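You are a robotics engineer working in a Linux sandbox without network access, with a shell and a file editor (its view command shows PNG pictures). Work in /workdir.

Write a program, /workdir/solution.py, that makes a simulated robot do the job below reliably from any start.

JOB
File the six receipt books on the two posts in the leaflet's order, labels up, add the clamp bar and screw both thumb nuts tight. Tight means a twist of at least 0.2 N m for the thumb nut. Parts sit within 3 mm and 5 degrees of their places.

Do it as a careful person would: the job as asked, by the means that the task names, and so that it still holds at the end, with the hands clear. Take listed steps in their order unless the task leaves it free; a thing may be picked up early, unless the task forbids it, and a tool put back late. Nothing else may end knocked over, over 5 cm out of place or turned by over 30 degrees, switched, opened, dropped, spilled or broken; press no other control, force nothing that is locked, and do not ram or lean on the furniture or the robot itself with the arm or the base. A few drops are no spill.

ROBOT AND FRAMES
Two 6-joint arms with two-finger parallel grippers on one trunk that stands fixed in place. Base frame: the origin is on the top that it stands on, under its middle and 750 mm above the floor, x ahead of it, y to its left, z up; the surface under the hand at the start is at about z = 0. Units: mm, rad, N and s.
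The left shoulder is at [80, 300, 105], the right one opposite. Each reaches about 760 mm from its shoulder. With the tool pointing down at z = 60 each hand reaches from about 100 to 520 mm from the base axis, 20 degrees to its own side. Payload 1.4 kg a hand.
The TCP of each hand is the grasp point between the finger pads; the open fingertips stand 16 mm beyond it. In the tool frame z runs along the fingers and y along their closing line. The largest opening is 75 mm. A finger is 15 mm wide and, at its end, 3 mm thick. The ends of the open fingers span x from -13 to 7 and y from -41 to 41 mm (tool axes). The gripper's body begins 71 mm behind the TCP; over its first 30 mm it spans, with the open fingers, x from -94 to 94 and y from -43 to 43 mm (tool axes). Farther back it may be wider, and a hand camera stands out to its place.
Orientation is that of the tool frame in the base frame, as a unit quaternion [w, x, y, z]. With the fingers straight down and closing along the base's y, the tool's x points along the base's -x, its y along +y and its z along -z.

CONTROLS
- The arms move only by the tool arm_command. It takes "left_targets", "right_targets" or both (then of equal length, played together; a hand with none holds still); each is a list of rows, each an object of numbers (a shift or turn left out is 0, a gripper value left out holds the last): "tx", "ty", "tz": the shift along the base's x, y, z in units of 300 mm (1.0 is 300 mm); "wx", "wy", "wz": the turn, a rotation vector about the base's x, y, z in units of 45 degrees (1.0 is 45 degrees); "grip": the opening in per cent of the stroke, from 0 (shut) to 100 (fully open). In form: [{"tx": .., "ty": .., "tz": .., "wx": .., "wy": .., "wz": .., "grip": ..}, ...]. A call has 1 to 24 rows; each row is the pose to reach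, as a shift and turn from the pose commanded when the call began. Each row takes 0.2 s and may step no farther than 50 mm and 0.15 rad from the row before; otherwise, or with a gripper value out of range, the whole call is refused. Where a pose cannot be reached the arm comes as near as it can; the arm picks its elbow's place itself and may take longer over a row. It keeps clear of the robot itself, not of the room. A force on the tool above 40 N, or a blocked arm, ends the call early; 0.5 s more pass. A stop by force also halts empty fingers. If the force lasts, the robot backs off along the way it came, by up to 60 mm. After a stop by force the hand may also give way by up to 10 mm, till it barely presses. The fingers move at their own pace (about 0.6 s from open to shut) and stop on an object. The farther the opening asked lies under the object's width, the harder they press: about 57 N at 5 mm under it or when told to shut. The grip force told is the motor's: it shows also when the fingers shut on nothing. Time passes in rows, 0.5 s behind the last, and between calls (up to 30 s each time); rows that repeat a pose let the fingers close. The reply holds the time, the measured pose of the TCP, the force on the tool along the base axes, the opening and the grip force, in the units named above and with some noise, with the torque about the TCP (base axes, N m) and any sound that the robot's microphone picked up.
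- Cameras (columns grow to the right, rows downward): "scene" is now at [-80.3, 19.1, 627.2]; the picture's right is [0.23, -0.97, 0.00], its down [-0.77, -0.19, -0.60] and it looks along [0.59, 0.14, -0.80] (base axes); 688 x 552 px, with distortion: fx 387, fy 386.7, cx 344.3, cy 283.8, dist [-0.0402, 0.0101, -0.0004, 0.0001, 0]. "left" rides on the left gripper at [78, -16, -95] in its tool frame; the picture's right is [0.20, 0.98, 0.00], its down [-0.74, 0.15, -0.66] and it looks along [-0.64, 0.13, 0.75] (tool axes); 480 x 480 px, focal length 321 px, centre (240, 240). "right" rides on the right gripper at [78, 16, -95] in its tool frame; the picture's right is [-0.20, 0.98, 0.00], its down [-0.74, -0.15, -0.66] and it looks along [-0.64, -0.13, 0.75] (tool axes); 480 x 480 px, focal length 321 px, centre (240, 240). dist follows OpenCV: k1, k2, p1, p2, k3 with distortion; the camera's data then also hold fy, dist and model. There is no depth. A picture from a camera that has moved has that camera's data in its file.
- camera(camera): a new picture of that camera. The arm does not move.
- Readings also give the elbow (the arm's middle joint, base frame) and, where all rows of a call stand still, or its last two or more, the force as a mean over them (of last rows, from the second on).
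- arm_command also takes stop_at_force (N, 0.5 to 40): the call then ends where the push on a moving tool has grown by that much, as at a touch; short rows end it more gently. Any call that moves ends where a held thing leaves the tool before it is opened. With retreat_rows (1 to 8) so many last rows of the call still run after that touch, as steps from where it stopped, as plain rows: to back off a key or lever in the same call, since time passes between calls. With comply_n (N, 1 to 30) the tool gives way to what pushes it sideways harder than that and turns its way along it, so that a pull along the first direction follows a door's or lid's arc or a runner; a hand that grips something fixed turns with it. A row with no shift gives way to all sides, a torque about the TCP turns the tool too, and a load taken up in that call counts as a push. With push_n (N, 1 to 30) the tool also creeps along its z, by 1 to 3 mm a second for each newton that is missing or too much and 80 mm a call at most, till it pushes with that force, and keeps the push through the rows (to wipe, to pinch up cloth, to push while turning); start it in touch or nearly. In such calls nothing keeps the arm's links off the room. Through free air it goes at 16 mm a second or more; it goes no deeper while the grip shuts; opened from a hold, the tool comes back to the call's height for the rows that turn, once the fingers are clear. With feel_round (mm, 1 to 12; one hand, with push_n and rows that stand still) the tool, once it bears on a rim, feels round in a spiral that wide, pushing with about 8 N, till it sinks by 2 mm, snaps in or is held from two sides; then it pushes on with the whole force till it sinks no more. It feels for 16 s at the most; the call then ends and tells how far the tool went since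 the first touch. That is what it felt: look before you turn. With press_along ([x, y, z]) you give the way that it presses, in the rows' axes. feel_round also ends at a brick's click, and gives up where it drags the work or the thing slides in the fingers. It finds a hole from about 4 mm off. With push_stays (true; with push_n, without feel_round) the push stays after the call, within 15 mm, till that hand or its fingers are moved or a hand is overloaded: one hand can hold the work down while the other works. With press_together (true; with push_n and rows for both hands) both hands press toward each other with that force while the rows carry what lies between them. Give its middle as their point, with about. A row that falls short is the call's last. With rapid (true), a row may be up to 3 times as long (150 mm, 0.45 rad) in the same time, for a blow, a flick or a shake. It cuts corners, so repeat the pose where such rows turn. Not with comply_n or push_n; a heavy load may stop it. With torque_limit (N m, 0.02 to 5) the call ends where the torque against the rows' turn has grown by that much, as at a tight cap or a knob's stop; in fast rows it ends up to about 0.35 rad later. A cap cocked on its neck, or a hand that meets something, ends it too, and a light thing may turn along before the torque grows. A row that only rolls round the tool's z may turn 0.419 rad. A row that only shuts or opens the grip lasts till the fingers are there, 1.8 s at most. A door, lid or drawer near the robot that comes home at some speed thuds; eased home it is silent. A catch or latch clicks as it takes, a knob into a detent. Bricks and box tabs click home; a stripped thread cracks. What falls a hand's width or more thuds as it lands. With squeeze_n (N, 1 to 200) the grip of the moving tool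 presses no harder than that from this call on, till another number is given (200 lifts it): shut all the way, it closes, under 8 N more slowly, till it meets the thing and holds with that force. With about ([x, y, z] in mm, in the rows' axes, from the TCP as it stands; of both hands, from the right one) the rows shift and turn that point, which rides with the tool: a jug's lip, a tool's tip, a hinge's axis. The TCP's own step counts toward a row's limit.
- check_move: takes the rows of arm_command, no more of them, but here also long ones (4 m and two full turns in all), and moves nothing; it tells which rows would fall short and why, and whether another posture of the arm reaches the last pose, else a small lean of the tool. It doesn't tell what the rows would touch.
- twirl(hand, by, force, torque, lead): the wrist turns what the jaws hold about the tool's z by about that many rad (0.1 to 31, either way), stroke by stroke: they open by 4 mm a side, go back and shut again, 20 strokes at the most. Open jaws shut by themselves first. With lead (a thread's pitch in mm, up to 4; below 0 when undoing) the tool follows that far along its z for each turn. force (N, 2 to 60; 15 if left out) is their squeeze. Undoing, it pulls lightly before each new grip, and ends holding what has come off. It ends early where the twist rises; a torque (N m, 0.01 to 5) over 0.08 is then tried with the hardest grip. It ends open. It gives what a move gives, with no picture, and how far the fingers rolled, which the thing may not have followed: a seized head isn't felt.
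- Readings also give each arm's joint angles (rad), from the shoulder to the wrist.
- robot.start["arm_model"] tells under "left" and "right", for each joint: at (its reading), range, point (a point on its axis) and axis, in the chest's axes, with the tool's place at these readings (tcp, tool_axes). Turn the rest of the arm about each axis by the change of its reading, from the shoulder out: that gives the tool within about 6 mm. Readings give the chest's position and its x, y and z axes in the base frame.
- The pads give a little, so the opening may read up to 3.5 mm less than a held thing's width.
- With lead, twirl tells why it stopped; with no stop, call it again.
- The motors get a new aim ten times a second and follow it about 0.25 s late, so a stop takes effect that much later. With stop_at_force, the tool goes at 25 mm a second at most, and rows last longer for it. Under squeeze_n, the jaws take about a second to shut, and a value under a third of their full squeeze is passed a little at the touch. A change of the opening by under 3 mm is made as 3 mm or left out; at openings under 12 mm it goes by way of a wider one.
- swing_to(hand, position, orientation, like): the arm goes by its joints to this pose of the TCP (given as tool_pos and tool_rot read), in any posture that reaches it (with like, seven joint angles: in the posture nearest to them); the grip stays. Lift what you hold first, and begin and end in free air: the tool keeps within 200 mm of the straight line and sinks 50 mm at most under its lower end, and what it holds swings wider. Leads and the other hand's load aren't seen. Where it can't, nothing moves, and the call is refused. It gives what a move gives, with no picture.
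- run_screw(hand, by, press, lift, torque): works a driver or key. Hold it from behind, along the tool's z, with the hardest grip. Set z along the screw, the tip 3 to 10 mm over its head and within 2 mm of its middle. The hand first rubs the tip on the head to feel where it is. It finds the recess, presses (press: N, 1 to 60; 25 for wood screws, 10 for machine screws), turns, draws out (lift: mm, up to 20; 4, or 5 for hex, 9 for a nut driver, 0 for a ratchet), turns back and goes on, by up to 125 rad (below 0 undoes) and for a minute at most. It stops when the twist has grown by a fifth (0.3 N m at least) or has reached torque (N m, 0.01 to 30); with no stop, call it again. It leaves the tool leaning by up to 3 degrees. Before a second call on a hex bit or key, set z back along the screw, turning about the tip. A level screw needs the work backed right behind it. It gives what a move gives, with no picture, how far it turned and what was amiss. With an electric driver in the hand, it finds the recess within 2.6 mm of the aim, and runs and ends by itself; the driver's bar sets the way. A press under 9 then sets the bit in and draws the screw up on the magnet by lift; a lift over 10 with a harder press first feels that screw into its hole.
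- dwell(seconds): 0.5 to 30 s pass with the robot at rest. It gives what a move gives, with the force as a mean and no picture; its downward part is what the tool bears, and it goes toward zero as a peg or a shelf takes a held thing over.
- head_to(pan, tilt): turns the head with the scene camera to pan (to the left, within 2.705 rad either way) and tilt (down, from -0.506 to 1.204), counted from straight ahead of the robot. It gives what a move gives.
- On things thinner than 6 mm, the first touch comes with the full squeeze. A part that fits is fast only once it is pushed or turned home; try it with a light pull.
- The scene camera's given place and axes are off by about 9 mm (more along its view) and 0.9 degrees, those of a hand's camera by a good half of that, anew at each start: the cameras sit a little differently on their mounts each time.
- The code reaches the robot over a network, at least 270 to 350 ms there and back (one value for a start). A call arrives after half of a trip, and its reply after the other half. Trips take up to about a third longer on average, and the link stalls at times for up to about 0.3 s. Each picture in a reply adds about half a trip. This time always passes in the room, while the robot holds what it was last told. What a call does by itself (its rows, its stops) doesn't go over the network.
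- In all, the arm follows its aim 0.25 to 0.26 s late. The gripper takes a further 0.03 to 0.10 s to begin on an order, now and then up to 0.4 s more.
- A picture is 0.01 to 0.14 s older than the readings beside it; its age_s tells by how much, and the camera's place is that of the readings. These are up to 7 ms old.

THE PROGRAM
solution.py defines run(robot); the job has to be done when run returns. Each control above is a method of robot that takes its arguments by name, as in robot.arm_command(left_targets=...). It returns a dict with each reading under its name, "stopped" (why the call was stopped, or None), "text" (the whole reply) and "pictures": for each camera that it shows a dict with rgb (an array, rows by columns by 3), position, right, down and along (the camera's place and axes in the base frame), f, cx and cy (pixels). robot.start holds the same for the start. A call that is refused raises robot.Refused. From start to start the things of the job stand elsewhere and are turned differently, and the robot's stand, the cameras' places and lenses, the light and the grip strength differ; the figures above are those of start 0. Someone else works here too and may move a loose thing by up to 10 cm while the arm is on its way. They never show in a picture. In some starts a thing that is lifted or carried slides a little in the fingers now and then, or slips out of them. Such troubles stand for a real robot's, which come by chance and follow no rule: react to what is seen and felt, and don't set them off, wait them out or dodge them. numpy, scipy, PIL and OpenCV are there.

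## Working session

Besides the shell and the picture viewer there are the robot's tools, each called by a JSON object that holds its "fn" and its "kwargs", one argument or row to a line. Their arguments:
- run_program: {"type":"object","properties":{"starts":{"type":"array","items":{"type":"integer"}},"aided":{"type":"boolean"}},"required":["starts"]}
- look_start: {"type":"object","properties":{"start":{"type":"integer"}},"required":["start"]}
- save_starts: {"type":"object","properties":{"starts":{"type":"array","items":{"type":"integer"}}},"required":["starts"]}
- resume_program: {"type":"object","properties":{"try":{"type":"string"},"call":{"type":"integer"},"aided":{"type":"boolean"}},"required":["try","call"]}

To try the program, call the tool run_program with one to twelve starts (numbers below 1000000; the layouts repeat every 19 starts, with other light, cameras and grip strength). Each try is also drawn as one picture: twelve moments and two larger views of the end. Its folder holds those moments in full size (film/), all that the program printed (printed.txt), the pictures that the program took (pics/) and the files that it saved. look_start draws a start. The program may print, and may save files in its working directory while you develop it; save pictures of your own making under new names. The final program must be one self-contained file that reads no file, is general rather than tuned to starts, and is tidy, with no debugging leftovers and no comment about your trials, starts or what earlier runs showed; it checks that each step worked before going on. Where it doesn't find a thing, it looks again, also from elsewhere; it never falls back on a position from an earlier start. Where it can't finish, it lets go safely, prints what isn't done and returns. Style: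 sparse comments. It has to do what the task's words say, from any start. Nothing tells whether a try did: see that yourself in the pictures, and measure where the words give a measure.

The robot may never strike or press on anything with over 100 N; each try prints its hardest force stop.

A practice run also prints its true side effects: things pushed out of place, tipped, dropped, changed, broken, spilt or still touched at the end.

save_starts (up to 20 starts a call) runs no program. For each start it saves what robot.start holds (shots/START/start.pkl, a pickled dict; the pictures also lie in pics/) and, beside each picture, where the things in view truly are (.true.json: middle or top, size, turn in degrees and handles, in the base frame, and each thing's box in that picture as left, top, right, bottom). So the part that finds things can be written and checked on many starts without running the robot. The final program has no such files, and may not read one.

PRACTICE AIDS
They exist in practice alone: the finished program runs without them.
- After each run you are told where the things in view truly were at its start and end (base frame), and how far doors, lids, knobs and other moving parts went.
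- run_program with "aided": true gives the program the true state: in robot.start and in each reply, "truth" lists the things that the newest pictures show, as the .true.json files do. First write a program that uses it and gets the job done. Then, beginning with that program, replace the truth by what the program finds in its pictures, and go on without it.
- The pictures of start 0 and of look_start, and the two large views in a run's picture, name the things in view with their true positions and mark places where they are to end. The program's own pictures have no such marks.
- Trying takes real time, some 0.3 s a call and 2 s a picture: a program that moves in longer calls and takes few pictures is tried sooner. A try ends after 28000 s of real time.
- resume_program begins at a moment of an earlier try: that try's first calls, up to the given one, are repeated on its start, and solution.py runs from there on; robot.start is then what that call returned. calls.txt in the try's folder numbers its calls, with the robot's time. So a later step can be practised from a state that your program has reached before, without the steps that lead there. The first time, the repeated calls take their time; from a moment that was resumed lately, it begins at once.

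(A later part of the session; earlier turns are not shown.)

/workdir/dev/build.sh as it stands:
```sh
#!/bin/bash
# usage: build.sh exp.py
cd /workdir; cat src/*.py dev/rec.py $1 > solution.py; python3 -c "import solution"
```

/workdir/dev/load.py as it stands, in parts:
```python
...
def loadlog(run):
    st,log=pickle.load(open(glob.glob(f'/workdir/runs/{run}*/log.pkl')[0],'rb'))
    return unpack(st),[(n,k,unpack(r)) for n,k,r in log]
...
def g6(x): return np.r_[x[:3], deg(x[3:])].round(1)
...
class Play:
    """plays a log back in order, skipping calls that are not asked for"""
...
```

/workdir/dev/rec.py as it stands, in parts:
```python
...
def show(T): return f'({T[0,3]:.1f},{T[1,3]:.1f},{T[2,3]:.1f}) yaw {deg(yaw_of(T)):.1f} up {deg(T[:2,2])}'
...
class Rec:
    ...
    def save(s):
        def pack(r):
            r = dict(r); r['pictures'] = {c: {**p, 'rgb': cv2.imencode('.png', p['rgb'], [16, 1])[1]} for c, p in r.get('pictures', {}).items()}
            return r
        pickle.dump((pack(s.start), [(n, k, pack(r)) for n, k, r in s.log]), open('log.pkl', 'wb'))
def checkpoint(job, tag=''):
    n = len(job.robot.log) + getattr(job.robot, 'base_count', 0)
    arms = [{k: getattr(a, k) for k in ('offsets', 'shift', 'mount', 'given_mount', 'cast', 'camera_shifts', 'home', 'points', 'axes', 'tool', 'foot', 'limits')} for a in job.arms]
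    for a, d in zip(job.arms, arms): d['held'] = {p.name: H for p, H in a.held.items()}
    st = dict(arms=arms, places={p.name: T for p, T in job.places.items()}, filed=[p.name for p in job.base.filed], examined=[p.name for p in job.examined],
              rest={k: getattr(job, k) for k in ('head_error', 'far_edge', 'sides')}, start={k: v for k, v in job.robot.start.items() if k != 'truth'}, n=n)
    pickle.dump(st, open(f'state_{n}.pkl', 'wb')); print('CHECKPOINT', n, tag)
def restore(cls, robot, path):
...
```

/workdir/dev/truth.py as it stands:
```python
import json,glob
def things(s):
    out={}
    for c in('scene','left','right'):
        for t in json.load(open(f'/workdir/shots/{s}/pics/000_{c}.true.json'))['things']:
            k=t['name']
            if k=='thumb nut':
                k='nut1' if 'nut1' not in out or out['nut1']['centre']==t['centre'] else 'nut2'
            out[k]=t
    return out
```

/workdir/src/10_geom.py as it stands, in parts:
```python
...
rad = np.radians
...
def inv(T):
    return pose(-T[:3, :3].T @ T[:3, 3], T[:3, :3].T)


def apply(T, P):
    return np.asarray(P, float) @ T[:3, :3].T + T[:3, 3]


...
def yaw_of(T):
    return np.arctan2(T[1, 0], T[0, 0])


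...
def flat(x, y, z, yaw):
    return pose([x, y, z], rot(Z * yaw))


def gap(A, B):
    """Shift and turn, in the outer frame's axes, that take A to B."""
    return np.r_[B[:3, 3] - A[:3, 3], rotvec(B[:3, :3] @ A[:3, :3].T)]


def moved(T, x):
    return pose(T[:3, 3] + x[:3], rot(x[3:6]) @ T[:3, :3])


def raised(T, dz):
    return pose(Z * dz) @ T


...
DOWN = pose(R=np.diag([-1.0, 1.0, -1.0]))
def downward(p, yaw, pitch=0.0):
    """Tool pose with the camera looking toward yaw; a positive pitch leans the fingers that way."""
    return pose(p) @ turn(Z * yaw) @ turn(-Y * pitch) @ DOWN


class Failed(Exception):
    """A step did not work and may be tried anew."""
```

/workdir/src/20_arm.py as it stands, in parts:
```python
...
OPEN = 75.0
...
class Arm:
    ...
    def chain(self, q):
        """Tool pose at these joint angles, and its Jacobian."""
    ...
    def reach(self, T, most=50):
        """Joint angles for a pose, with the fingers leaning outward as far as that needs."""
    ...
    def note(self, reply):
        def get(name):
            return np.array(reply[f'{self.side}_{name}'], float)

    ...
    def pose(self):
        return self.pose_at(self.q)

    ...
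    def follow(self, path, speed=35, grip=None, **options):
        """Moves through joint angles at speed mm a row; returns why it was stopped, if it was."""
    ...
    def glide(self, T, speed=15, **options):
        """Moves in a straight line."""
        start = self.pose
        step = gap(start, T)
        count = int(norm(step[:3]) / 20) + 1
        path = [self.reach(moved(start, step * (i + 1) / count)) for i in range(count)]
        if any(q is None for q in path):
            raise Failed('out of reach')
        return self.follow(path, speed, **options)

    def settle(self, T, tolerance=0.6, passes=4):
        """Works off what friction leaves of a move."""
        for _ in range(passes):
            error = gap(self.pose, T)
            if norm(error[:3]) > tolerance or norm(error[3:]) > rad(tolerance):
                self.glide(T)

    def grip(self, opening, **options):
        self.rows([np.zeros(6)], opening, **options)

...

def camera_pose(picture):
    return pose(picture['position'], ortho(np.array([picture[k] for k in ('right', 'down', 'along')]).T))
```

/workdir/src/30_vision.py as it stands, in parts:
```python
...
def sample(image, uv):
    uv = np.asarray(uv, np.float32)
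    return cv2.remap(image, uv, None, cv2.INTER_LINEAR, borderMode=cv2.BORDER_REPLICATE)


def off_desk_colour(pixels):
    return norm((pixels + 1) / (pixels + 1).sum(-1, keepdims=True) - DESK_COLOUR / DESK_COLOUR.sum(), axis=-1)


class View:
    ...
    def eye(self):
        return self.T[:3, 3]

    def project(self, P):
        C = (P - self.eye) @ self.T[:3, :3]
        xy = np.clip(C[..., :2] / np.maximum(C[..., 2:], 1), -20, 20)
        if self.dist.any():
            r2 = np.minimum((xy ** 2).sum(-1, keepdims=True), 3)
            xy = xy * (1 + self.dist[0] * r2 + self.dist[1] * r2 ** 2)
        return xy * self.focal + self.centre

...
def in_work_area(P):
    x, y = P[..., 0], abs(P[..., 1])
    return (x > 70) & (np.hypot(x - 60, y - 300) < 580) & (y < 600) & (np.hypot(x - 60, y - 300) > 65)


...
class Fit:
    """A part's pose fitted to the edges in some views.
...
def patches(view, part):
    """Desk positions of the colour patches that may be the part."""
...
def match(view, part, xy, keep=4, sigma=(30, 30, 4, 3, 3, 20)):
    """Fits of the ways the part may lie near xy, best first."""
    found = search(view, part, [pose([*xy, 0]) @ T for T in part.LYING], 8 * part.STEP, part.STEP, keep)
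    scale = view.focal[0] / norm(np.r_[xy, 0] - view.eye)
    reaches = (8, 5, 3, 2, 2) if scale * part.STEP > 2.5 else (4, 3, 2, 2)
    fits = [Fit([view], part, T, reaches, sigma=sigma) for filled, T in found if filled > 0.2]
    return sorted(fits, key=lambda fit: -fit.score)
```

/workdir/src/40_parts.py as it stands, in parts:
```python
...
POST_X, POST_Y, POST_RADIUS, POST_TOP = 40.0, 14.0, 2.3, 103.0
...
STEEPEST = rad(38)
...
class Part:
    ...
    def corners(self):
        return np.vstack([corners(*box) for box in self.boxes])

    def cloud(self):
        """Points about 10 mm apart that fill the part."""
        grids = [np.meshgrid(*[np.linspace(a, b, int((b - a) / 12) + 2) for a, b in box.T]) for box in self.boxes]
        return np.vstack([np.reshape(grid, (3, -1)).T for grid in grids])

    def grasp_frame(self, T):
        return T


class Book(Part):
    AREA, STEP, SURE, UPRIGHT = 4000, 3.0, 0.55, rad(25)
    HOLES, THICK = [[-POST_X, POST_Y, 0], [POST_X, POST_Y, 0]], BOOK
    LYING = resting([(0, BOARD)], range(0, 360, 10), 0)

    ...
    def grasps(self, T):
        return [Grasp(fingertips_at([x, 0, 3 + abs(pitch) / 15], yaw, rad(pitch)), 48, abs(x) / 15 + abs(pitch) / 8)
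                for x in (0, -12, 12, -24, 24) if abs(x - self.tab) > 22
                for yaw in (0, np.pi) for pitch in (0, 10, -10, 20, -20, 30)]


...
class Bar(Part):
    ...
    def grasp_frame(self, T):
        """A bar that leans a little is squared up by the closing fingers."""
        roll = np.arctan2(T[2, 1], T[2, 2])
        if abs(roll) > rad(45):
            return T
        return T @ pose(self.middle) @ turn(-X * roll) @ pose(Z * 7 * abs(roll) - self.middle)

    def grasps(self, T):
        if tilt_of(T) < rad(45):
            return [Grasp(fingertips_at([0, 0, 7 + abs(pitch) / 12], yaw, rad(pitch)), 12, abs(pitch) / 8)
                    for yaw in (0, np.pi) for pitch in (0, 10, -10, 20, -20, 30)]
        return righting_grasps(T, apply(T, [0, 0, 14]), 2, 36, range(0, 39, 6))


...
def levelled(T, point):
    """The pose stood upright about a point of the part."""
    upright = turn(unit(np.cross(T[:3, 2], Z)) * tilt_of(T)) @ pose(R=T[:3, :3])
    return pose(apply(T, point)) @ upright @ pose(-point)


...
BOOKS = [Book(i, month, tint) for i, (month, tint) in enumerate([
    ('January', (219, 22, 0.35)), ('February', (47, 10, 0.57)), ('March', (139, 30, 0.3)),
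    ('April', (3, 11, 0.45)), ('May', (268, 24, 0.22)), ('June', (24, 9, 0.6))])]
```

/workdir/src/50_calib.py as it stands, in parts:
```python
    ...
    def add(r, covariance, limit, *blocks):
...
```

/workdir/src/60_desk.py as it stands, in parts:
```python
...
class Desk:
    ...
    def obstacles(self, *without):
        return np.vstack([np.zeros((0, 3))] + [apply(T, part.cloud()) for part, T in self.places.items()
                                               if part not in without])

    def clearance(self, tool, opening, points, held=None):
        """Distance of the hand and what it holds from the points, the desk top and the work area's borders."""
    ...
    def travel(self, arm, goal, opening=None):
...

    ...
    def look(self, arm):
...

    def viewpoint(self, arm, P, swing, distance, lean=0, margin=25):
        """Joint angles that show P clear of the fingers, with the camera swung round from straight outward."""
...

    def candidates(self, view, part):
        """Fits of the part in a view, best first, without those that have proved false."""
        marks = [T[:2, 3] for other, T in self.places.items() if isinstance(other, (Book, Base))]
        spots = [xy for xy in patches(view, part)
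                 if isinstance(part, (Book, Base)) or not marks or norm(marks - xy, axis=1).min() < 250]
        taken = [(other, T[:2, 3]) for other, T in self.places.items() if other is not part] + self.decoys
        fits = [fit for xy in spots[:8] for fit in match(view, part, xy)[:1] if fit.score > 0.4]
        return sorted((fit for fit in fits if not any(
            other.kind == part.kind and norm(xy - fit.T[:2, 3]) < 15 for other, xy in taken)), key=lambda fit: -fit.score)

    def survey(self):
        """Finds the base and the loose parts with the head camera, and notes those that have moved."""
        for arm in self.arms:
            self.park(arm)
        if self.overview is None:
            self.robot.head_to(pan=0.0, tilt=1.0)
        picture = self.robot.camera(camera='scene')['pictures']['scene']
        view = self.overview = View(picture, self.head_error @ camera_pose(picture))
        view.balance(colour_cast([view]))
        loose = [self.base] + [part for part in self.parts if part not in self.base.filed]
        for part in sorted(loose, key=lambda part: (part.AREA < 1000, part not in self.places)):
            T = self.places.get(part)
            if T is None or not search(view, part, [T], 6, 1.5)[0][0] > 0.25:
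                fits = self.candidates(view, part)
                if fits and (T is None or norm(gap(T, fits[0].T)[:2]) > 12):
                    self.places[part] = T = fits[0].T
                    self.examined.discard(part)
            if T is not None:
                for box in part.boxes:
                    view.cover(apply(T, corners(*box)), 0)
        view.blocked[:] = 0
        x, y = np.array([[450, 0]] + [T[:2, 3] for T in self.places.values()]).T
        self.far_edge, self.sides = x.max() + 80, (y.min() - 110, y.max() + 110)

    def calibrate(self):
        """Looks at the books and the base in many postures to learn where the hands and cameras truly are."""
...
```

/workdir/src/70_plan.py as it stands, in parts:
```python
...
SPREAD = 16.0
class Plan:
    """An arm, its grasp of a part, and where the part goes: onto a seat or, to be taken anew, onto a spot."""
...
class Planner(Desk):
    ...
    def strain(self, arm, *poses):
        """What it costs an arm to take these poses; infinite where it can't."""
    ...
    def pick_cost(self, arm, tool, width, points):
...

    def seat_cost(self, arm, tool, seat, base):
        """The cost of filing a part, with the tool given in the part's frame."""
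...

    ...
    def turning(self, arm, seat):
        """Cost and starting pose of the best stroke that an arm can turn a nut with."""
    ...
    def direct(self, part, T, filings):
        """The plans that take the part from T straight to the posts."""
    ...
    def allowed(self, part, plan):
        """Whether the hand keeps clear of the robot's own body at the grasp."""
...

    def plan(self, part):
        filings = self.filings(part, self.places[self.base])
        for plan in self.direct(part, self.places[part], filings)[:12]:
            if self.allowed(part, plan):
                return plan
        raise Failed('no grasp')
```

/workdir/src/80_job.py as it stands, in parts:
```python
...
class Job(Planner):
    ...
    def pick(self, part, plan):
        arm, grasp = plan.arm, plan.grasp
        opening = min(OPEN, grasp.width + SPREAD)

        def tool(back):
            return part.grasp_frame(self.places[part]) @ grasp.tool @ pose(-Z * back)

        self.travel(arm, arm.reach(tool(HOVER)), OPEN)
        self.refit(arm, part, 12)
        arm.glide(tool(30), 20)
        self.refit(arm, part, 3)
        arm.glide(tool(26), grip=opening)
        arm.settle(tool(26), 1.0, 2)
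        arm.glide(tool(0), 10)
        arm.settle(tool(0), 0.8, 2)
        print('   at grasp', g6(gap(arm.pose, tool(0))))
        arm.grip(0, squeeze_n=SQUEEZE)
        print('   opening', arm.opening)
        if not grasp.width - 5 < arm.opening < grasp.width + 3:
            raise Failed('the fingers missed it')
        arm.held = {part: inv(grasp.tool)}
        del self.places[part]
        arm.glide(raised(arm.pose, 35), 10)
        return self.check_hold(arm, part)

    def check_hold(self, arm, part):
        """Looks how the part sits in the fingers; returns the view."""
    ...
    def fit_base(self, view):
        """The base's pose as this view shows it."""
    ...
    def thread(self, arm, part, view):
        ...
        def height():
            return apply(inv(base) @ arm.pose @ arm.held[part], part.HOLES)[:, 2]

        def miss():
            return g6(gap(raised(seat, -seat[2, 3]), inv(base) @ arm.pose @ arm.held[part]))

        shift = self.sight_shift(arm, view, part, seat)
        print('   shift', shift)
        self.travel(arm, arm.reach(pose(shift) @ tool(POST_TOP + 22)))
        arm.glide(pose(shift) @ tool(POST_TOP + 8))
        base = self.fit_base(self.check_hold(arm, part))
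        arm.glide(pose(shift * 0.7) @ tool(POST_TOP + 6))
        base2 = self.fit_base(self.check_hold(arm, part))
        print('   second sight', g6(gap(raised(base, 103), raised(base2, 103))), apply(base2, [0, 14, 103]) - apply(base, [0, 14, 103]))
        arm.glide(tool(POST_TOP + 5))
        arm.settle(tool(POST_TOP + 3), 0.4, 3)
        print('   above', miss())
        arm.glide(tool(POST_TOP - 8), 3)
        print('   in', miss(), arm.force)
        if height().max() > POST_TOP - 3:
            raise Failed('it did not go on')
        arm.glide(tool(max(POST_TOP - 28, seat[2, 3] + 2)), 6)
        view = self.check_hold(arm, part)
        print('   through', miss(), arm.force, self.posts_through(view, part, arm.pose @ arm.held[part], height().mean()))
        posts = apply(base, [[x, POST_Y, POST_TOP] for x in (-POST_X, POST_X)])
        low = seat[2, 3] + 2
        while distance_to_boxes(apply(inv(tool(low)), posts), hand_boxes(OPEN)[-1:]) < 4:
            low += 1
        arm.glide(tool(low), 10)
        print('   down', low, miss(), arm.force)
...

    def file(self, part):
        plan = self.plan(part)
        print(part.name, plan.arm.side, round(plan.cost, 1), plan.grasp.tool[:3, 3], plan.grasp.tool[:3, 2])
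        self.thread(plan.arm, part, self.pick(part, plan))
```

```bash
cd /workdir && cat > dev/moves.py <<'E'
import sys
exec(open('/workdir/dev/load.py').read())
st,log=loadlog(sys.argv[1]); a,b=int(sys.argv[2]),int(sys.argv[3])
last={}
for i,(n,k,r) in enumerate(log):
    if 'left_tool_pos' not in r: continue
    now={h:pose(r[h+'_tool_pos'],Rotation.from_quat(np.roll(r[h+'_tool_rot'],-1)).as_matrix()) for h in('left','right')}
    if a<=i+1<=b and last:
        for h in now:
            if h+'_targets' in k:
                t=k[h+'_targets'][-1]
                c=np.array([t[x] for x in('tx','ty','tz','wx','wy','wz')])*[300,300,300,45,45,45]
                print(i+1,h[0],len(k[h+'_targets']),'cmd',c.round(1),'got',g6(gap(last[h],now[h])),'F',r[h+'_wrist_force'],r['stopped'] or '',{x:y for x,y in k.items() if 'targets' not in x} or '')
            elif k.get('hand')==h: print(i+1,n,k,'got',g6(gap(last[h],now[h])),r['stopped'])
    last=now
E
python3 dev/moves.py 013 13 27;python3 dev/moves.py 013 36 54
```

```text
13 l 1 cmd [0. 0. 0. 0. 0. 0.] got [-0.5 -0.4 -0.4  0.1 -0.1 -0.1] F [-1.3, 3.9, -1.3]  {'squeeze_n': 40.0}
14 l 4 cmd [-0.1  0.2 35.  -0.  -0.  -0. ] got [-1.   2.1 29.3  0.6  0.4 -0.1] F [-2.5, 5.1, -2.2]  
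16 l 13 cmd [ 19.8 209.7  80.8  -1.2   0.7  86.7] got [ 19.9 206.1  81.5  -0.8   0.6  86.5] F [1.0, -2.0, 0.3]  
17 l 2 cmd [ -0.2   3.7 -14.8  -0.4  -0.3   0.2] got [ -1.6   6.2 -15.5   0.1  -0.1   0.5] F [0.4, -2.5, 2.8]  
19 l 2 cmd [-1.9 15.2 -0.5 -0.8  0.2  0.3] got [-1.4 15.  -0.9 -0.8 -0.1  0.3] F [0.4, -3.6, 1.7]  
21 l 4 cmd [-13.9  36.4   0.2  -0.2   0.3  -0.2] got [-12.   35.1   0.9  -0.1   0.1   0.2] F [0.5, -1.1, 0.0]  
22 l 1 cmd [-2.   1.1 -3.   0.   0.1 -0.4] got [-2.8  2.1 -3.2  0.   0.4 -0.5] F [1.5, -1.9, 0.4]  
23 l 1 cmd [ 0.8 -1.   0.2  0.  -0.3  0.1] got [ 0.6 -1.4  0.4 -0.1 -0.4 -0.1] F [5.1, -4.0, 3.4]  
24 l 1 cmd [ 0.2  0.4 -0.2  0.2  0.1  0.2] got [ 0.6  0.3  0.2 -0.  -0.1  0.1] F [1.1, -1.2, 0.3]  
25 l 4 cmd [ -0.5  -0.1 -11.4   0.2   0.3   0.1] got [ -1.    0.  -10.2   0.    0.4  -0. ] F [-0.9, 0.2, 0.7]  
26 l 4 cmd [  0.4  -0.4 -21.2   0.2  -0.2   0.1] got [ -0.3  -0.9 -20.1  -0.2  -0.3   0.1] F [2.5, -3.0, 1.5]  
36 l 1 cmd [-0.6 -1.3 -5.   0.1  0.4 -0.3] got [-0.7 -0.2 -4.6  0.   0.5 -0.1] F [0.1, 0.1, 0.6]  
37 l 1 cmd [ 0.1 -1.  -0.4  0.   0.  -0.2] got [-0.3 -0.4 -1.9 -0.1  0.2 -0.1] F [-5.2, -0.1, -0.5]  
38 l 1 cmd [ 0.4 -0.6  1.5  0.1 -0.2 -0.1] got [ 0.8 -1.4  0.3  0.4 -0.3 -0.4] F [1.4, 0.4, 0.6]  
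39 l 4 cmd [ -0.2   1.3 -24.9  -0.3   0.1   0.3] got [ -1.2   0.9 -22.6  -0.6   0.1  -0. ] F [-2.5, -1.3, 1.1]  
40 l 1 cmd [ 1.   0.4 -2.3  0.2 -0.1  0.3] got [ 2.2  0.2 -3.3  0.2 -0.2  0.2] F [-2.6, 0.1, 1.7]  
41 l 1 cmd [-1.2  0.2  1.   0.1  0.1  0.1] got [-1.2  0.5 -0.3  0.   0.2  0.2] F [1.2, -0.7, 0.2]  
42 l 1 cmd [0. 0. 0. 0. 0. 0.] got [-0.7  0.5  0.1  0.3  0.1  0.3] F [4.8, 0.9, 1.2]  {'squeeze_n': 40.0}
43 l 4 cmd [-0.2  0.  35.2 -0.   0.   0. ] got [-0.8  0.2 31.  -0.1  0.6 -0.1] F [0.4, -0.2, -1.5]  
45 l 22 cmd [ -69.1 -281.7   82.4   -3.4   -3.    85.9] got [ -66.9 -284.2   86.5   -3.2   -3.5   85.8] F [7.0, -5.1, 3.1]  
46 l 2 cmd [ -1.7   2.  -18.1  -0.5   0.3   0.1] got [ -1.9   2.8 -21.8   0.2   0.6   0.1] F [7.4, -6.2, 3.1]  
48 l 2 cmd [-6.9 15.8  3.7 -1.  -0.3 -0.2] got [-7.9 15.6  4.4 -0.9 -0.2 -0.2] F [2.1, -4.2, 1.1]  
50 l 4 cmd [-12.2  36.3  -1.4   0.1   0.    0.2] got [-11.9  36.7   0.3   0.1  -0.1   0.5] F [2.5, -2.6, 1.3]  
51 l 1 cmd [-0.4 -0.3 -3.8  0.   0.1 -0.3] got [-0.6  0.7 -4.2  0.1  0.1 -0.3] F [0.1, -1.1, -0.4]  
52 l 1 cmd [ 0.2 -1.   0.4 -0.1 -0.   0. ] got [-0.2  0.   0.1  0.   0.   0. ] F [-0.6, -1.0, -1.2]  
53 l 1 cmd [ 0.4 -1.   0.3 -0.1 -0.   0. ] got [ 0.2 -0.8  0.2 -0.6  0.2  0.1] F [0.1, -0.1, -1.2]  
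54 l 4 cmd [  0.2  -0.3 -10.9   0.5  -0.2  -0.1] got [ 1.6 -1.9 -3.  -0.4 -1.  -0.2] F [3.3, -1.6, 7.2]  
```

```bash
cd /workdir && tail -2 runs/013_start19/calls.txt; head -2 runs/013_start19/calls.txt; cat > /tmp/exp.py <<'E'
def run(robot):
    robot = Rec(robot)
    try:
        job = restore(Job, robot, '/workdir/runs/013_start19/state_73.pkl')
        arm = job.arms[0]
        def rows(*pts, **k): arm.rows([np.r_[p, 0, 0, 0] for p in pts], **k); return arm.pose
        T0 = rows([0, 0, 10], [0, 0, 20])
        def rel(): return g6(gap(T0, arm.pose))
        for d in (Y, -Y, X, -X, Z, -Z):
            rows(-10 * d); rows(5 * d, 10 * d); a = rel()
            arm.note(robot.dwell(seconds=1.0)); b = rel()
            arm.note(robot.dwell(seconds=3.0)); c = rel()
            print('plain', d, a, b, c)
        for r0, n in ((4, 16), (2.5, 12)):
          for d in (Y, -Y, X, -X, Z, -Z):
            rows(-10 * d)
            pts = [10 * d + r0 * (1 - i / n) * np.array([np.cos(i * np.pi / 2), np.sin(i * np.pi / 2), 0]) for i in range(n + 1)]
            rows(5 * d, *pts); a = rel()
            arm.note(robot.dwell(seconds=1.0)); b = rel()
            print('dither', r0, d, a, b)
    except Exception:
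        traceback.print_exc(file=__import__('sys').stdout)
    finally:
        robot.save()
E
dev/build.sh /tmp/exp.py
```

```text
95 172.6 s arm_command
96 174.2 s arm_command
1 3.3 s arm_command
2 6.8 s arm_command
```

{"fn": "resume_program", "kwargs": {
  "try": "013_start19",
  "call": 96,
  "aided": true
}}

```text
start 19: the program ran to its end; ended at 307 s after 62 calls; force stops 0; side effects: none; picture: runs/014_start19/film.png
truly, at the start (base frame, mm): post file base middle [280.0, 114.0, 51.0], turned -8.0 degrees; january receipt book middle [274.0, -149.0, 14.0], turned -95.0 degrees; february receipt book middle [367.0, 340.0, 14.0], turned -94.0 degrees; march receipt book middle [175.0, 306.0, 14.0], turned 102.0 degrees; april receipt book middle [190.0, -138.0, 14.0], turned -98.0 degrees; may receipt book middle [283.0, 343.0, 14.0], turned -89.0 degrees; june receipt book middle [357.0, -159.0, 14.0], turned -99.0 degrees; clamp bar middle [452.0, 255.0, 17.0], turned -69.0 degrees; thumb nut middle [337.0, -266.0, 10.0], turned -176.0 degrees; thumb nut middle [435.0, -197.0, 16.0], turned -151.0 degrees; left receipt board middle [301.0, 343.0, 4.0], turned -92.0 degrees; ballpoint pen middle [271.0, -320.0, 4.0], turned -172.0 degrees; right receipt board middle [292.0, -151.0, 4.0], turned -97.0 degrees; tape roll middle [655.0, 385.0, 24.0], turned 180.0 degrees; file cover middle [519.0, -591.0, 44.0], turned to -0.0 degrees (shut 0.0, open 178.0); lever arch file middle [520.0, -590.0, 23.0], turned 138.0 degrees
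truly, at the end (base frame, mm): post file base middle [280.0, 114.0, 51.0], turned -8.0 degrees; january receipt book middle [293.0, -88.0, 21.0], turned -55.0 degrees; february receipt book middle [371.0, 339.0, 14.0], turned -92.0 degrees; march receipt book middle [176.0, 306.0, 14.0], turned 103.0 degrees; april receipt book middle [190.0, -138.0, 14.0], turned -98.0 degrees; may receipt book middle [283.0, 345.0, 14.0], turned -89.0 degrees; june receipt book middle [357.0, -159.0, 14.0], turned -99.0 degrees; clamp bar middle [458.0, 258.0, 16.0], turned -74.0 degrees; thumb nut middle [337.0, -266.0, 10.0], turned -176.0 degrees; thumb nut middle [435.0, -197.0, 16.0], turned -151.0 degrees; left receipt board middle [302.0, 344.0, 4.0], turned -92.0 degrees; ballpoint pen middle [271.0, -320.0, 4.0], turned -172.0 degrees; tape roll middle [655.0, 385.0, 24.0], turned 180.0 degrees; file cover middle [426.0, -666.0, 119.0], turned to -0.0 degrees (shut 0.0, open 178.0); receipt file leaflet middle [683.0, 111.0, 133.0], turned -90.0 degrees; lever arch file middle [425.0, -665.0, 83.0], turned -144.0 degrees
truly, parts that move: file cover turns from 0 (shut) to 178 (open) degrees: -0 at the start, -0 to -0 on the way, -0 at the end; file cover turns from 0 (shut) to 178 (open) degrees: -0 at the start, -0 to -0 on the way, -0 at the end; file cover turns from 0 (shut) to 178 (open) degrees: -0 at the start, -0 to -0 on the way, -0 at the end
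plain [0. 1. 0.] [ 1.3 -2.2  1.6 -0.  -0.2 -0. ] [ 1.1 -2.3  1.6 -0.  -0.3  0.1] [ 1.1 -2.2  1.6 -0.  -0.3  0.1]
plain [-0. -1. -0.] [-0.7 -5.6  2.8  0.1 -0.7 -0.1] [-0.6 -5.4  2.8  0.1 -0.7 -0.1] [-0.5 -5.5  2.8  0.1 -0.7 -0.1]
plain [1. 0. 0.] [-0.5 -7.1  2.3  0.2 -0.7  0. ] [-0.6 -7.3  2.4  0.2 -0.7  0. ] [-0.5 -7.3  2.4  0.1 -0.7  0. ]
plain [-1. -0. -0.] [ 1.8 -7.1  1.9  0.2 -0.4  0. ] [ 1.3 -6.9  1.9  0.3 -0.3  0.1] [ 1.3 -6.9  1.9  0.3 -0.3  0.1]
plain [0. 0. 1.] [ 0.3 -6.7  0.   0.3 -0.2  0.1] [ 0.3 -6.6  0.   0.3 -0.2  0.1] [ 0.4 -6.7  0.2  0.3 -0.2  0.1]
plain [-0. -0. -1.] [ 0.2 -7.   2.4  0.2 -0.4  0. ] [ 0.2 -6.8  2.4  0.2 -0.4  0. ] [ 0.1 -6.8  2.3  0.2 -0.4  0. ]
dither 4 [0. 1. 0.] [-0.2 -7.3  2.6  0.  -0.5  0.1] [-0.2 -7.3  2.7  0.  -0.5  0.1]
dither 4 [-0. -1. -0.] [ 1.2 -7.4  3.4  0.1 -0.7 -0.1] [ 1.2 -7.5  3.4  0.1 -0.7 -0.1]
dither 4 [1. 0. 0.] [ 0.3 -6.8  2.5  0.3 -0.5  0. ] [ 0.3 -6.9  2.5  0.3 -0.5  0. ]
dither 4 [-1. -0. -0.] [ 0.6 -7.4  2.9  0.3 -0.6  0. ] [ 0.6 -7.4  2.9  0.3 -0.6  0. ]
dither 4 [0. 0. 1.] [ 0.5 -6.7  2.3  0.2 -0.6  0. ] [ 0.5 -6.7  2.3  0.2 -0.6  0. ]
dither 4 [-0. -0. -1.] [-0.  -7.5  3.1  0.3 -0.5  0. ] [ 0.1 -7.2  3.   0.3 -0.5  0. ]
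dither 2.5 [0. 1. 0.] [ 0.6 -7.2  2.9  0.2 -0.6  0.2] [ 0.6 -7.2  2.9  0.2 -0.6  0.2]
dither 2.5 [-0. -1. -0.] [ 0.3 -7.3  3.7  0.2 -0.7  0. ] [ 0.4 -6.8  3.8  0.2 -0.7  0. ]
dither 2.5 [1. 0. 0.] [ 1.1 -7.4  2.1  0.3 -0.5  0. ] [ 1.1 -7.4  2.1  0.3 -0.5  0. ]
dither 2.5 [-1. -0. -0.] [ 0.8 -6.9  3.   0.2 -0.6  0.2] [ 0.8 -6.9  3.   0.2 -0.6  0.2]
dither 2.5 [0. 0. 1.] [ 0.4 -7.2  2.8  0.2 -0.7  0. ] [ 0.3 -7.2  2.8  0.2 -0.7  0. ]
dither 2.5 [-0. -0. -1.] [ 0.3 -7.2  2.8  0.3 -0.5 -0.1] [ 0.3 -7.2  2.8  0.3 -0.5 -0.1]
```

View /workdir/runs/014_start19/film.png

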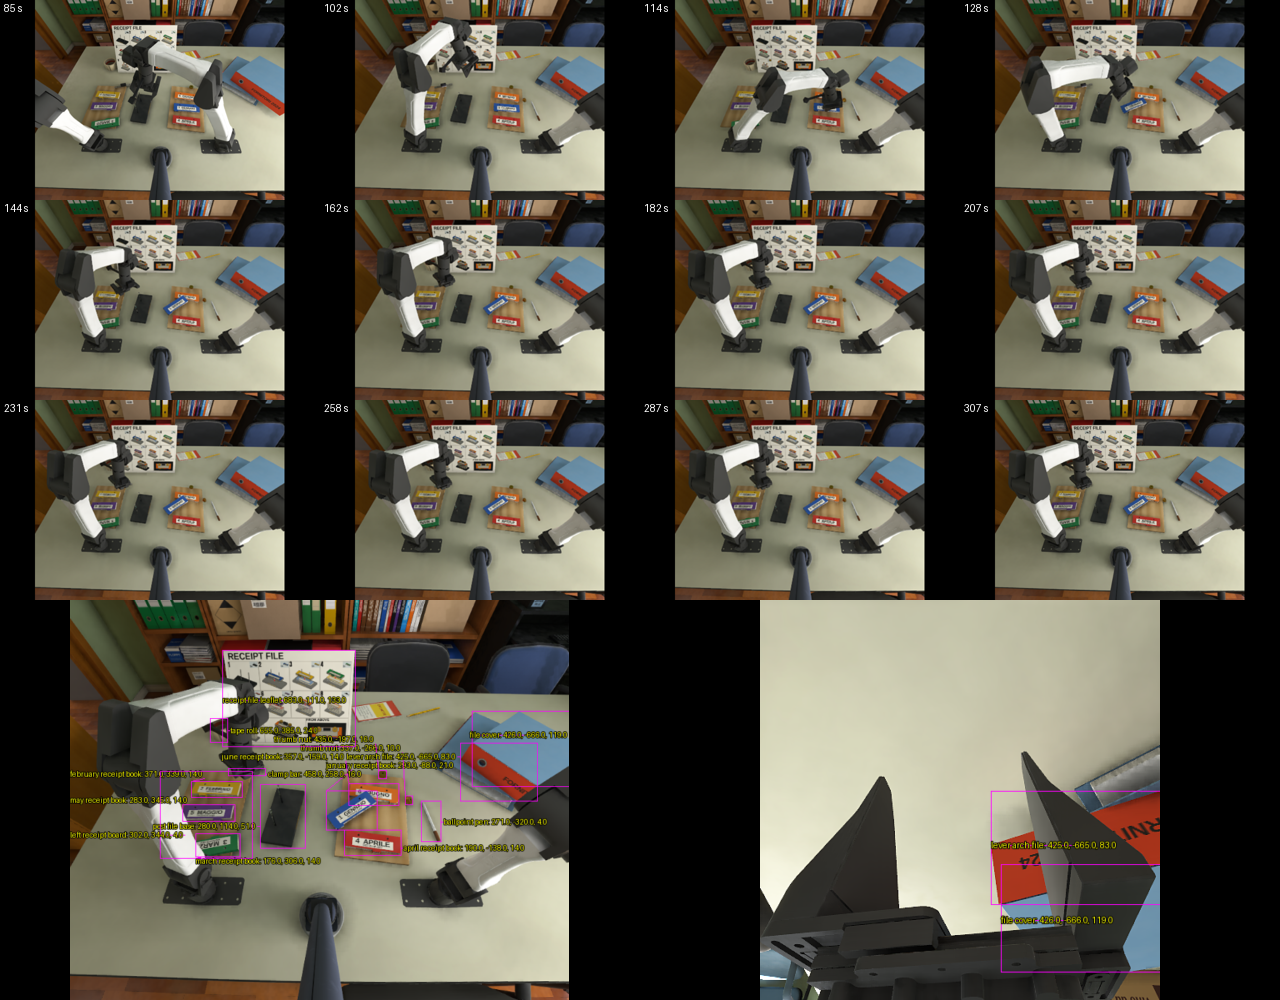

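```bash
cd /workdir && paste <(sed -n 38,62p runs/012_start19/calls.txt) <(sed -n 38,62p runs/013_start19/calls.txt) <(sed -n 38,62p runs/014_start19/calls.txt)
```

```text
38 78.2 s camera	38 78.2 s camera	38 78.2 s camera
39 81.5 s arm_command	39 81.5 s arm_command	39 81.5 s arm_command
40 81.8 s camera	40 81.8 s camera	40 81.8 s camera
41 85.1 s arm_command	41 85.1 s arm_command	41 85.1 s arm_command
42 85.4 s camera	42 85.4 s camera	42 85.4 s camera
43 93.0 s arm_command	43 86.9 s dwell	43 86.9 s dwell
44 95.8 s arm_command	44 93.0 s arm_command	44 93.0 s arm_command
45 101.7 s arm_command	45 95.7 s arm_command	45 95.7 s arm_command
46 104.9 s arm_command	46 101.5 s arm_command	46 101.5 s arm_command
47 105.3 s camera	47 104.8 s arm_command	47 104.8 s arm_command
48 106.7 s arm_command	48 105.2 s camera	48 105.2 s camera
49 107.0 s camera	49 106.7 s arm_command	49 106.7 s arm_command
50 108.3 s arm_command	50 107.0 s camera	50 107.0 s camera
51 109.4 s arm_command	51 108.3 s arm_command	51 108.3 s arm_command
52 110.4 s arm_command	52 109.4 s arm_command	52 109.4 s arm_command
53 112.1 s arm_command	53 111.0 s arm_command	53 111.0 s arm_command
54 113.1 s arm_command	54 112.1 s arm_command	54 112.1 s arm_command
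55 114.2 s arm_command	55 114.2 s arm_command	55 114.2 s arm_command
56 116.3 s arm_command	56 115.9 s arm_command	56 115.9 s arm_command
57 118.0 s arm_command	57 116.3 s camera	57 116.3 s camera
58 118.4 s camera	58 120.2 s arm_command	58 120.1 s arm_command
59 118.9 s camera	59 121.5 s arm_command	59 121.3 s arm_command
60 122.8 s arm_command	60 121.8 s camera	60 121.7 s camera
61 123.9 s arm_command	61 123.4 s arm_command	61 123.2 s arm_command
62 124.4 s camera	62 123.7 s camera	62 123.6 s camera
```

```bash
cd /workdir && cat > /tmp/a.py <<'E'
exec(open('/workdir/dev/load.py').read())
import sys; sys.path.insert(0,'/workdir/dev')
from truth import things
j=Job(Play('012_start19'))
for s in range(19):
    t=things(s)['post file base']
    B=flat(*t['centre'][:2],0,rad(t['yaw']))
    out=[]
    for a in j.arms:
        r=[norm(apply(B,n.seats[0][:3,3])[:2]-a.foot) for n in j.nuts]
        c=[j.turning(a,B@n.seats[0])[0] for n in j.nuts]
        bk=min(j.seat_cost(a,g.tool,BOOKS[0].seats[0],B)+g.cost for g in BOOKS[0].grasps(np.eye(4)))
        out.append(f'{a.side[0]} r {np.round(r)} turn {np.round(c,1)} book {bk:.1f}')
    print(s,t['centre'][:2],t['yaw'],' | '.join(out))
print(np.degrees(j.arms[0].limits))
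E
python3 /tmp/a.py
```

```text
0 [280.0, 114.0] -8.0 l r [247. 316.] turn [1.2 1.9] book 1.2 | r r [470. 497.] turn [inf inf] book 5.0
1 [391.0, 91.0] -32.0 l r [352. 432.] turn [2.7 inf] book 2.0 | r r [522. 533.] turn [inf inf] book inf
2 [354.0, 143.0] 164.0 l r [375. 298.] turn [inf 1.6] book 1.2 | r r [532. 507.] turn [inf inf] book inf
3 [363.0, 140.0] 160.0 l r [384. 305.] turn [inf 1.7] book 1.2 | r r [532. 512.] turn [inf inf] book inf
4 [333.0, -30.0] -112.0 l r [424. 460.] turn [inf inf] book 3.0 | r r [426. 354.] turn [inf 2.8] book 1.9
5 [349.0, -61.0] -107.0 l r [453. 497.] turn [inf inf] book 3.8 | r r [416. 351.] turn [inf 2.7] book 1.9
6 [448.0, -25.0] 19.0 l r [474. 516.] turn [inf inf] book 4.7 | r r [442. 518.] turn [inf inf] book 2.9
7 [438.0, -21.0] 176.0 l r [536. 473.] turn [inf inf] book 3.8 | r r [492. 430.] turn [inf inf] book 3.7
8 [447.0, 24.0] -176.0 l r [515. 455.] turn [inf inf] book 3.8 | r r [530. 464.] turn [inf inf] book 4.0
9 [318.0, 107.0] -3.0 l r [281. 349.] turn [1.4 2.6] book 1.2 | r r [476. 514.] turn [inf inf] book 4.1
10 [316.0, -24.0] -160.0 l r [440. 416.] turn [inf inf] book 2.9 | r r [407. 334.] turn [inf 2.3] book 1.8
11 [383.0, 172.0] -91.0 l r [349. 376.] turn [2.9 inf] book 1.6 | r r [613. 547.] turn [inf inf] book inf
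12 [386.0, 102.0] 5.0 l r [341. 407.] turn [2.4 inf] book 2.1 | r r [501. 556.] turn [inf inf] book 5.9
13 [411.0, -81.0] -79.0 l r [492. 559.] turn [inf inf] book 4.5 | r r [442. 415.] turn [inf inf] book 2.9
14 [372.0, 122.0] -12.0 l r [317. 394.] turn [1.9 inf] book 1.4 | r r [523. 555.] turn [inf inf] book inf
15 [398.0, 194.0] -161.0 l r [395. 332.] turn [inf 2.2] book 1.6 | r r [623. 558.] turn [inf inf] book inf
16 [362.0, -75.0] -73.0 l r [450. 524.] turn [inf inf] book 3.4 | r r [405. 379.] turn [inf inf] book 2.0
17 [366.0, 180.0] -162.0 l r [369. 309.] turn [inf 1.8] book 1.3 | r r [592. 530.] turn [inf inf] book inf
18 [409.0, 187.0] 160.0 l r [407. 327.] turn [inf 2.1] book 1.4 | r r [598. 576.] turn [inf inf] book inf
[[-148.  173.]
 [ -88.  118.]
 [   2.  175.]
 [ -88.   88.]
 [   2.  178.]
 [-118.  118.]]
```

```bash
cd /workdir && python3 - <<'E'
def sub(f,a,b,n=1):
    s=open(f).read(); assert a in s,(f,a); open(f,'w').write(s.replace(a,b) if n==0 else s.replace(a,b,n))
f='src/20_arm.py'
s=open(f).read()
i=s.index("    def settle("); j=s.index("    def grip(")
s=s[:i]+'''    def step_to(self, T):
        """The row that leads to a true pose near by."""
        q = self.reach(T)
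        if q is None:
            raise Failed('out of reach')
        return gap(self.read, self.chain(q)[0])

    def settle(self, T, tolerance=0.6, passes=3):
        """Works off what friction leaves of a move, ending each pass in a fading shake that frees the joints."""
        for i in range(passes):
            error = gap(self.pose, T)
            if i and norm(error[:2]) < tolerance and abs(error[2]) < 2 * tolerance and norm(error[3:]) < rad(tolerance):
                break
            step, lead = self.step_to(T), int(max(norm(error[:3]) / 10, norm(error[3:]) / 0.08)) + 1
            if lead > 12:
                self.glide(T)
                continue
            rows = [step * (k + 1) / lead for k in range(lead)]
            stopped = self.rows(rows + [step + circling(k / 4, 2.5 * (1 - k / 10)) for k in range(11)])
            if stopped:
                raise Failed(stopped)

'''+s[j:]
s=s.replace('''def camera_pose(''','''def circling(turns, radius):
    return np.r_[radius * np.cos(2 * np.pi * turns), radius * np.sin(2 * np.pi * turns), 0, 0, 0, 0]


def camera_pose(''')
s=s.replace("        return self.follow(path, speed, **options)\n","        stopped = self.follow(path, speed, **options)\n        if stopped:\n            raise Failed(stopped)\n")
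open(f,'w').write(s)

f='src/60_desk.py'
s=open(f).read()
i=s.index("    def candidates("); j=s.index("    def survey(")
s=s[:i]+'''    def candidates(self, view, part, marks, within, keep=1):
        """Fits of the part near some marks, best first, without those that have proved false."""
        spots = [xy for xy in patches(view, part) if not len(marks) or norm(marks - xy, axis=1).min() < within]
        taken = [(other, T[:2, 3]) for other, T in self.places.items() if other is not part] + self.decoys
        fits = [fit for xy in spots[:8] for fit in match(view, part, xy)[:keep] if fit.score > 0.35]
        return sorted((fit for fit in fits if not any(
            other.kind == part.kind and norm(xy - fit.T[:2, 3]) < 15 for other, xy in taken)), key=lambda fit: -fit.score)

'''+s[j:]
s=s.replace("                fits = self.candidates(view, part)\n","                marks = [S[:2, 3] for other, S in self.places.items() if other.AREA > 1000 > part.AREA]\n                fits = self.candidates(view, part, np.array(marks), 250)\n")
s+='''
    def views_of(self, P, distance):
        """Two views of a point from different sides."""
        for arm in sorted(self.arms, key=lambda arm: norm(P[:2] - arm.foot)):
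            views = []
            for swings in ((45, 70, 20), (-45, -70, -20, 0)):
                goals = (self.viewpoint(arm, P, swing, distance) for swing in swings)
                q = next((q for q in goals if q is not None), None)
                if q is not None:
                    self.travel(arm, q, None if arm.held else OPEN)
                    views.append(self.look(arm))
            if views:
                return views
        return []

    def examine(self, part, P):
        """Looks closely at how a part near P lies; tells whether it is there."""
        views = self.views_of(P, 170 if part.AREA < 1000 else 240)
        guesses = [fit.T for view in views for fit in self.candidates(view, part, P[None, :2], 130, 3)[:4]]
        found = []
        for T in guesses:
            fits = [Fit([view], part, T, (5, 3, 2, 2), sigma=(5, 5, 4, 8, 8, 8)) for view in views]
            steps = np.array([gap(fits[0].T, fit.T) for fit in fits])
            score = np.mean([fit.score for fit in fits]) - 0.01 * norm(steps[-1, :3])
            print('      guess', np.round([fit.score for fit in fits], 2), show(fits[0].T), g6(steps[-1]))
            found.append((score, moved(fits[0].T, steps.mean(0))))
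        score, T = max(found, key=lambda f: f[0], default=(0, None))
        if score > part.SURE - 0.05:
            self.places[part] = T
            self.examined.add(part)
        return part in self.examined

    def bare_desk(self):
        """For points on the desk, how far the overview shows it bare around them."""
        view = self.overview
        P = np.stack(np.meshgrid(np.arange(0, 600, 4), np.arange(-600, 600, 4), [0], indexing='ij'), -1)[:, :, 0]
        pixels = sample(view.image, view.project(P))
        bare = (off_desk_colour(pixels) < 0.035) & (pixels.mean(2) > 70) & (pixels.mean(2) < 205)
        bare = cv2.morphologyEx(np.uint8(bare & in_work_area(P)), cv2.MORPH_CLOSE, np.ones((2, 2), np.uint8))
        room = 4 * cv2.distanceTransform(bare, cv2.DIST_L2, 3)
        return lambda Q: sample(room, (Q[None, :, 1::-1] + [600, 0]) / 4)[0]
'''
open(f,'w').write(s)

f='src/70_plan.py'
s=open(f).read()
i=s.index("    def plan(self, part):")
s=s[:i]+'''    def laid_down(self, H, part, xy, yaw):
        """The tool pose that sets a part held at H as upright as may be on the desk at xy."""
        pitch = np.clip(np.arctan2(-H[0, 2], -H[2, 2]), -STEEPEST, STEEPEST)
        tool = downward([0, 0, 0], yaw, pitch)
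        tool = pose(np.r_[xy, 0] - apply(tool @ H, part.middle)) @ tool
        return raised(tool, -apply(tool @ H, part.lowest(tool @ H))[2])

    def spot_for(self, arm, part, H, filings):
        """Cost and tool pose of the best place to lay a held part so that it can be taken anew and filed."""
        bare, points = self.bare_desk(), self.obstacles(part)
        feet = [arm.foot, filings[0].arm.foot] if filings else [arm.foot]
        spots = np.array(list(itertools.product(range(140, 460, 20), range(-440, 441, 20), [0])), float)
        spots = spots[bare(spots) > 30, :2]
        order = np.argsort(np.max([abs(norm(spots - foot, axis=1) - 300) for foot in feet], 0))
        options = []
        for xy in spots[order[:80]]:
            for yaw in rad(np.arange(0, 360, 30)):
                tool = self.laid_down(H, part, xy, yaw)
                T = levelled(tool @ H, part.middle)
                T = raised(T, -T[2, 3])
                if bare(apply(T, part.cloud())).min() < 18:
                    continue
                cost = self.strain(arm, tool, raised(tool, 40))
                if cost < np.inf and self.clearance(raised(tool, 12), OPEN, points, {part: H}) > 10:
                    after = self.direct(part, T, filings[:40])
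                    options.append((cost + (after[0].cost if after else 50), tool))
            if sum(cost < 50 for cost, _ in options) >= 4 or len(options) > 30:
                break
        return min(options, key=lambda option: option[0], default=(np.inf, None))

    def relays(self, part, filings):
        """The plans that lay the part down elsewhere first."""
        T, points = self.places[part], self.obstacles(part)
        plans = []
        for arm in self.arms:
            picks = [(self.pick_cost(arm, part.grasp_frame(T) @ grasp.tool, grasp.width, points) + grasp.cost, grasp)
                     for grasp in part.grasps(T)]
            picks = [Plan(cost, arm, grasp) for cost, grasp in sorted(picks, key=lambda pick: pick[0]) if cost < np.inf]
            for plan in itertools.islice((plan for plan in picks[:12] if self.allowed(part, plan)), 2):
                cost, plan.spot = self.spot_for(arm, part, inv(plan.grasp.tool), filings)
                plan.cost += cost
                plans.append(plan)
        return sorted((plan for plan in plans if plan.cost < np.inf), key=lambda plan: plan.cost)

    def plan(self, part):
        filings = self.filings(part, self.places[self.base])
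        for plan in self.direct(part, self.places[part], filings)[:12]:
            if self.allowed(part, plan):
                return plan
        self.survey()
        plans = self.relays(part, filings)
        if not plans:
            raise Failed('no grasp')
        return plans[0]
'''
open(f,'w').write(s)

f='src/40_parts.py'
sub(f,'''    def grasp_frame(self, T):
        return T

''','''    def grasp_frame(self, T):
        return T

    def lowest(self, T):
        P = self.corners()
        return P[(P @ T[2, :3]).argmin()]

''')
f='src/80_job.py'
s=open(f).read()
s=s.replace('''        arm.glide(tool(26), grip=opening)
        arm.settle(tool(26), 1.0, 2)
        arm.glide(tool(0), 10)
        arm.settle(tool(0), 0.8, 2)
''','''        arm.glide(tool(24), grip=opening)
        arm.glide(tool(3), 10)
        arm.settle(tool(0), 0.8, 2)
''')
i=s.index("        arm.glide(pose(shift) @ tool(POST_TOP + 8))"); j=s.index("        arm.glide(tool(max(POST_TOP - 28")
s=s[:i]+'''        arm.settle(pose(shift) @ tool(POST_TOP + 8), passes=1)
        base = self.fit_base(self.check_hold(arm, part))
        arm.settle(tool(POST_TOP + 4), 0.5)
        print('   above', miss())
        step = arm.step_to(tool(POST_TOP - 7))
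        arm.rows([step * (k + 1) / 24 + circling(k / 5, min(2.0, k / 3, (23 - k) / 2)) for k in range(24)])
        print('   in', miss(), arm.force)
        if height().max() > POST_TOP - 3:
            arm.rows([np.zeros(6)] * 2, push_n=8, feel_round=4, press_along=[0, 0, -1])
            print('   FELT', miss(), arm.force, arm.reply['text'][-400:])
            self.check_hold(arm, part)
            if height().max() > POST_TOP - 3:
                raise Failed('it did not go on')
'''+s[j:]
s=s.replace("        arm.glide(tool(max(POST_TOP - 28, seat[2, 3] + 2)), 6)","        arm.glide(tool(max(min(POST_TOP - 28, height().min()), seat[2, 3] + 2)), 6)")
i=s.index("    def file(")
s=s[:i]+'''    def lay_down(self, arm, part, tool):
        H = arm.held[part]
        tool = self.laid_down(H, part, apply(tool @ H, part.middle)[:2], yaw_of(tool @ DOWN))
        self.travel(arm, arm.reach(raised(tool, 35)))
        arm.glide(raised(tool, 6), 10)
        arm.glide(raised(tool, -4), 3)
        print('   laid', g6(gap(tool, arm.pose)), arm.force)
        T = levelled(arm.pose @ H, part.middle)
        arm.grip(arm.opening + SPREAD)
        arm.held, self.places[part] = {}, raised(T, -T[2, 3])
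        self.examined.discard(part)
        arm.glide(arm.pose @ pose(-Z * 40), 15)

    def fetch(self, part):
        """Takes a part so that it can be filed; returns the arm and its view of the part."""
        while True:
            if part.AREA < 1000 and part not in self.examined:
                print('   examine', self.examine(part, apply(self.places[part], part.middle)), show(self.places[part]))
            t0 = time.process_time()
            plan = self.plan(part)
            print(part.name, plan.arm.side, round(plan.cost, 1), plan.grasp.tool[:3, 3], plan.grasp.tool[:3, 2], 'spot', plan.spot is not None and plan.spot[:3, 3], round(time.process_time() - t0, 1))
            view = self.pick(part, plan)
            if plan.spot is None:
                return plan.arm, view
            self.lay_down(plan.arm, part, plan.spot)

    def file(self, part):
        arm, view = self.fetch(part)
        self.thread(arm, part, view)
'''
open(f,'w').write(s)
E
cat > /tmp/exp.py <<'E'
def run(robot):
    robot = Rec(robot)
    try:
        job = Job(robot)
        job.survey(); job.calibrate(); checkpoint(job, 'cal')
        for part in BOOKS + [job.bar]:
            job.file(part); checkpoint(job, part.name)
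        job.fetch(job.nuts[0]); checkpoint(job, 'nut')
    except Exception:
        traceback.print_exc(file=__import__('sys').stdout)
    finally:
        robot.save()
E
dev/build.sh /tmp/exp.py
```

```text
(no output)
```

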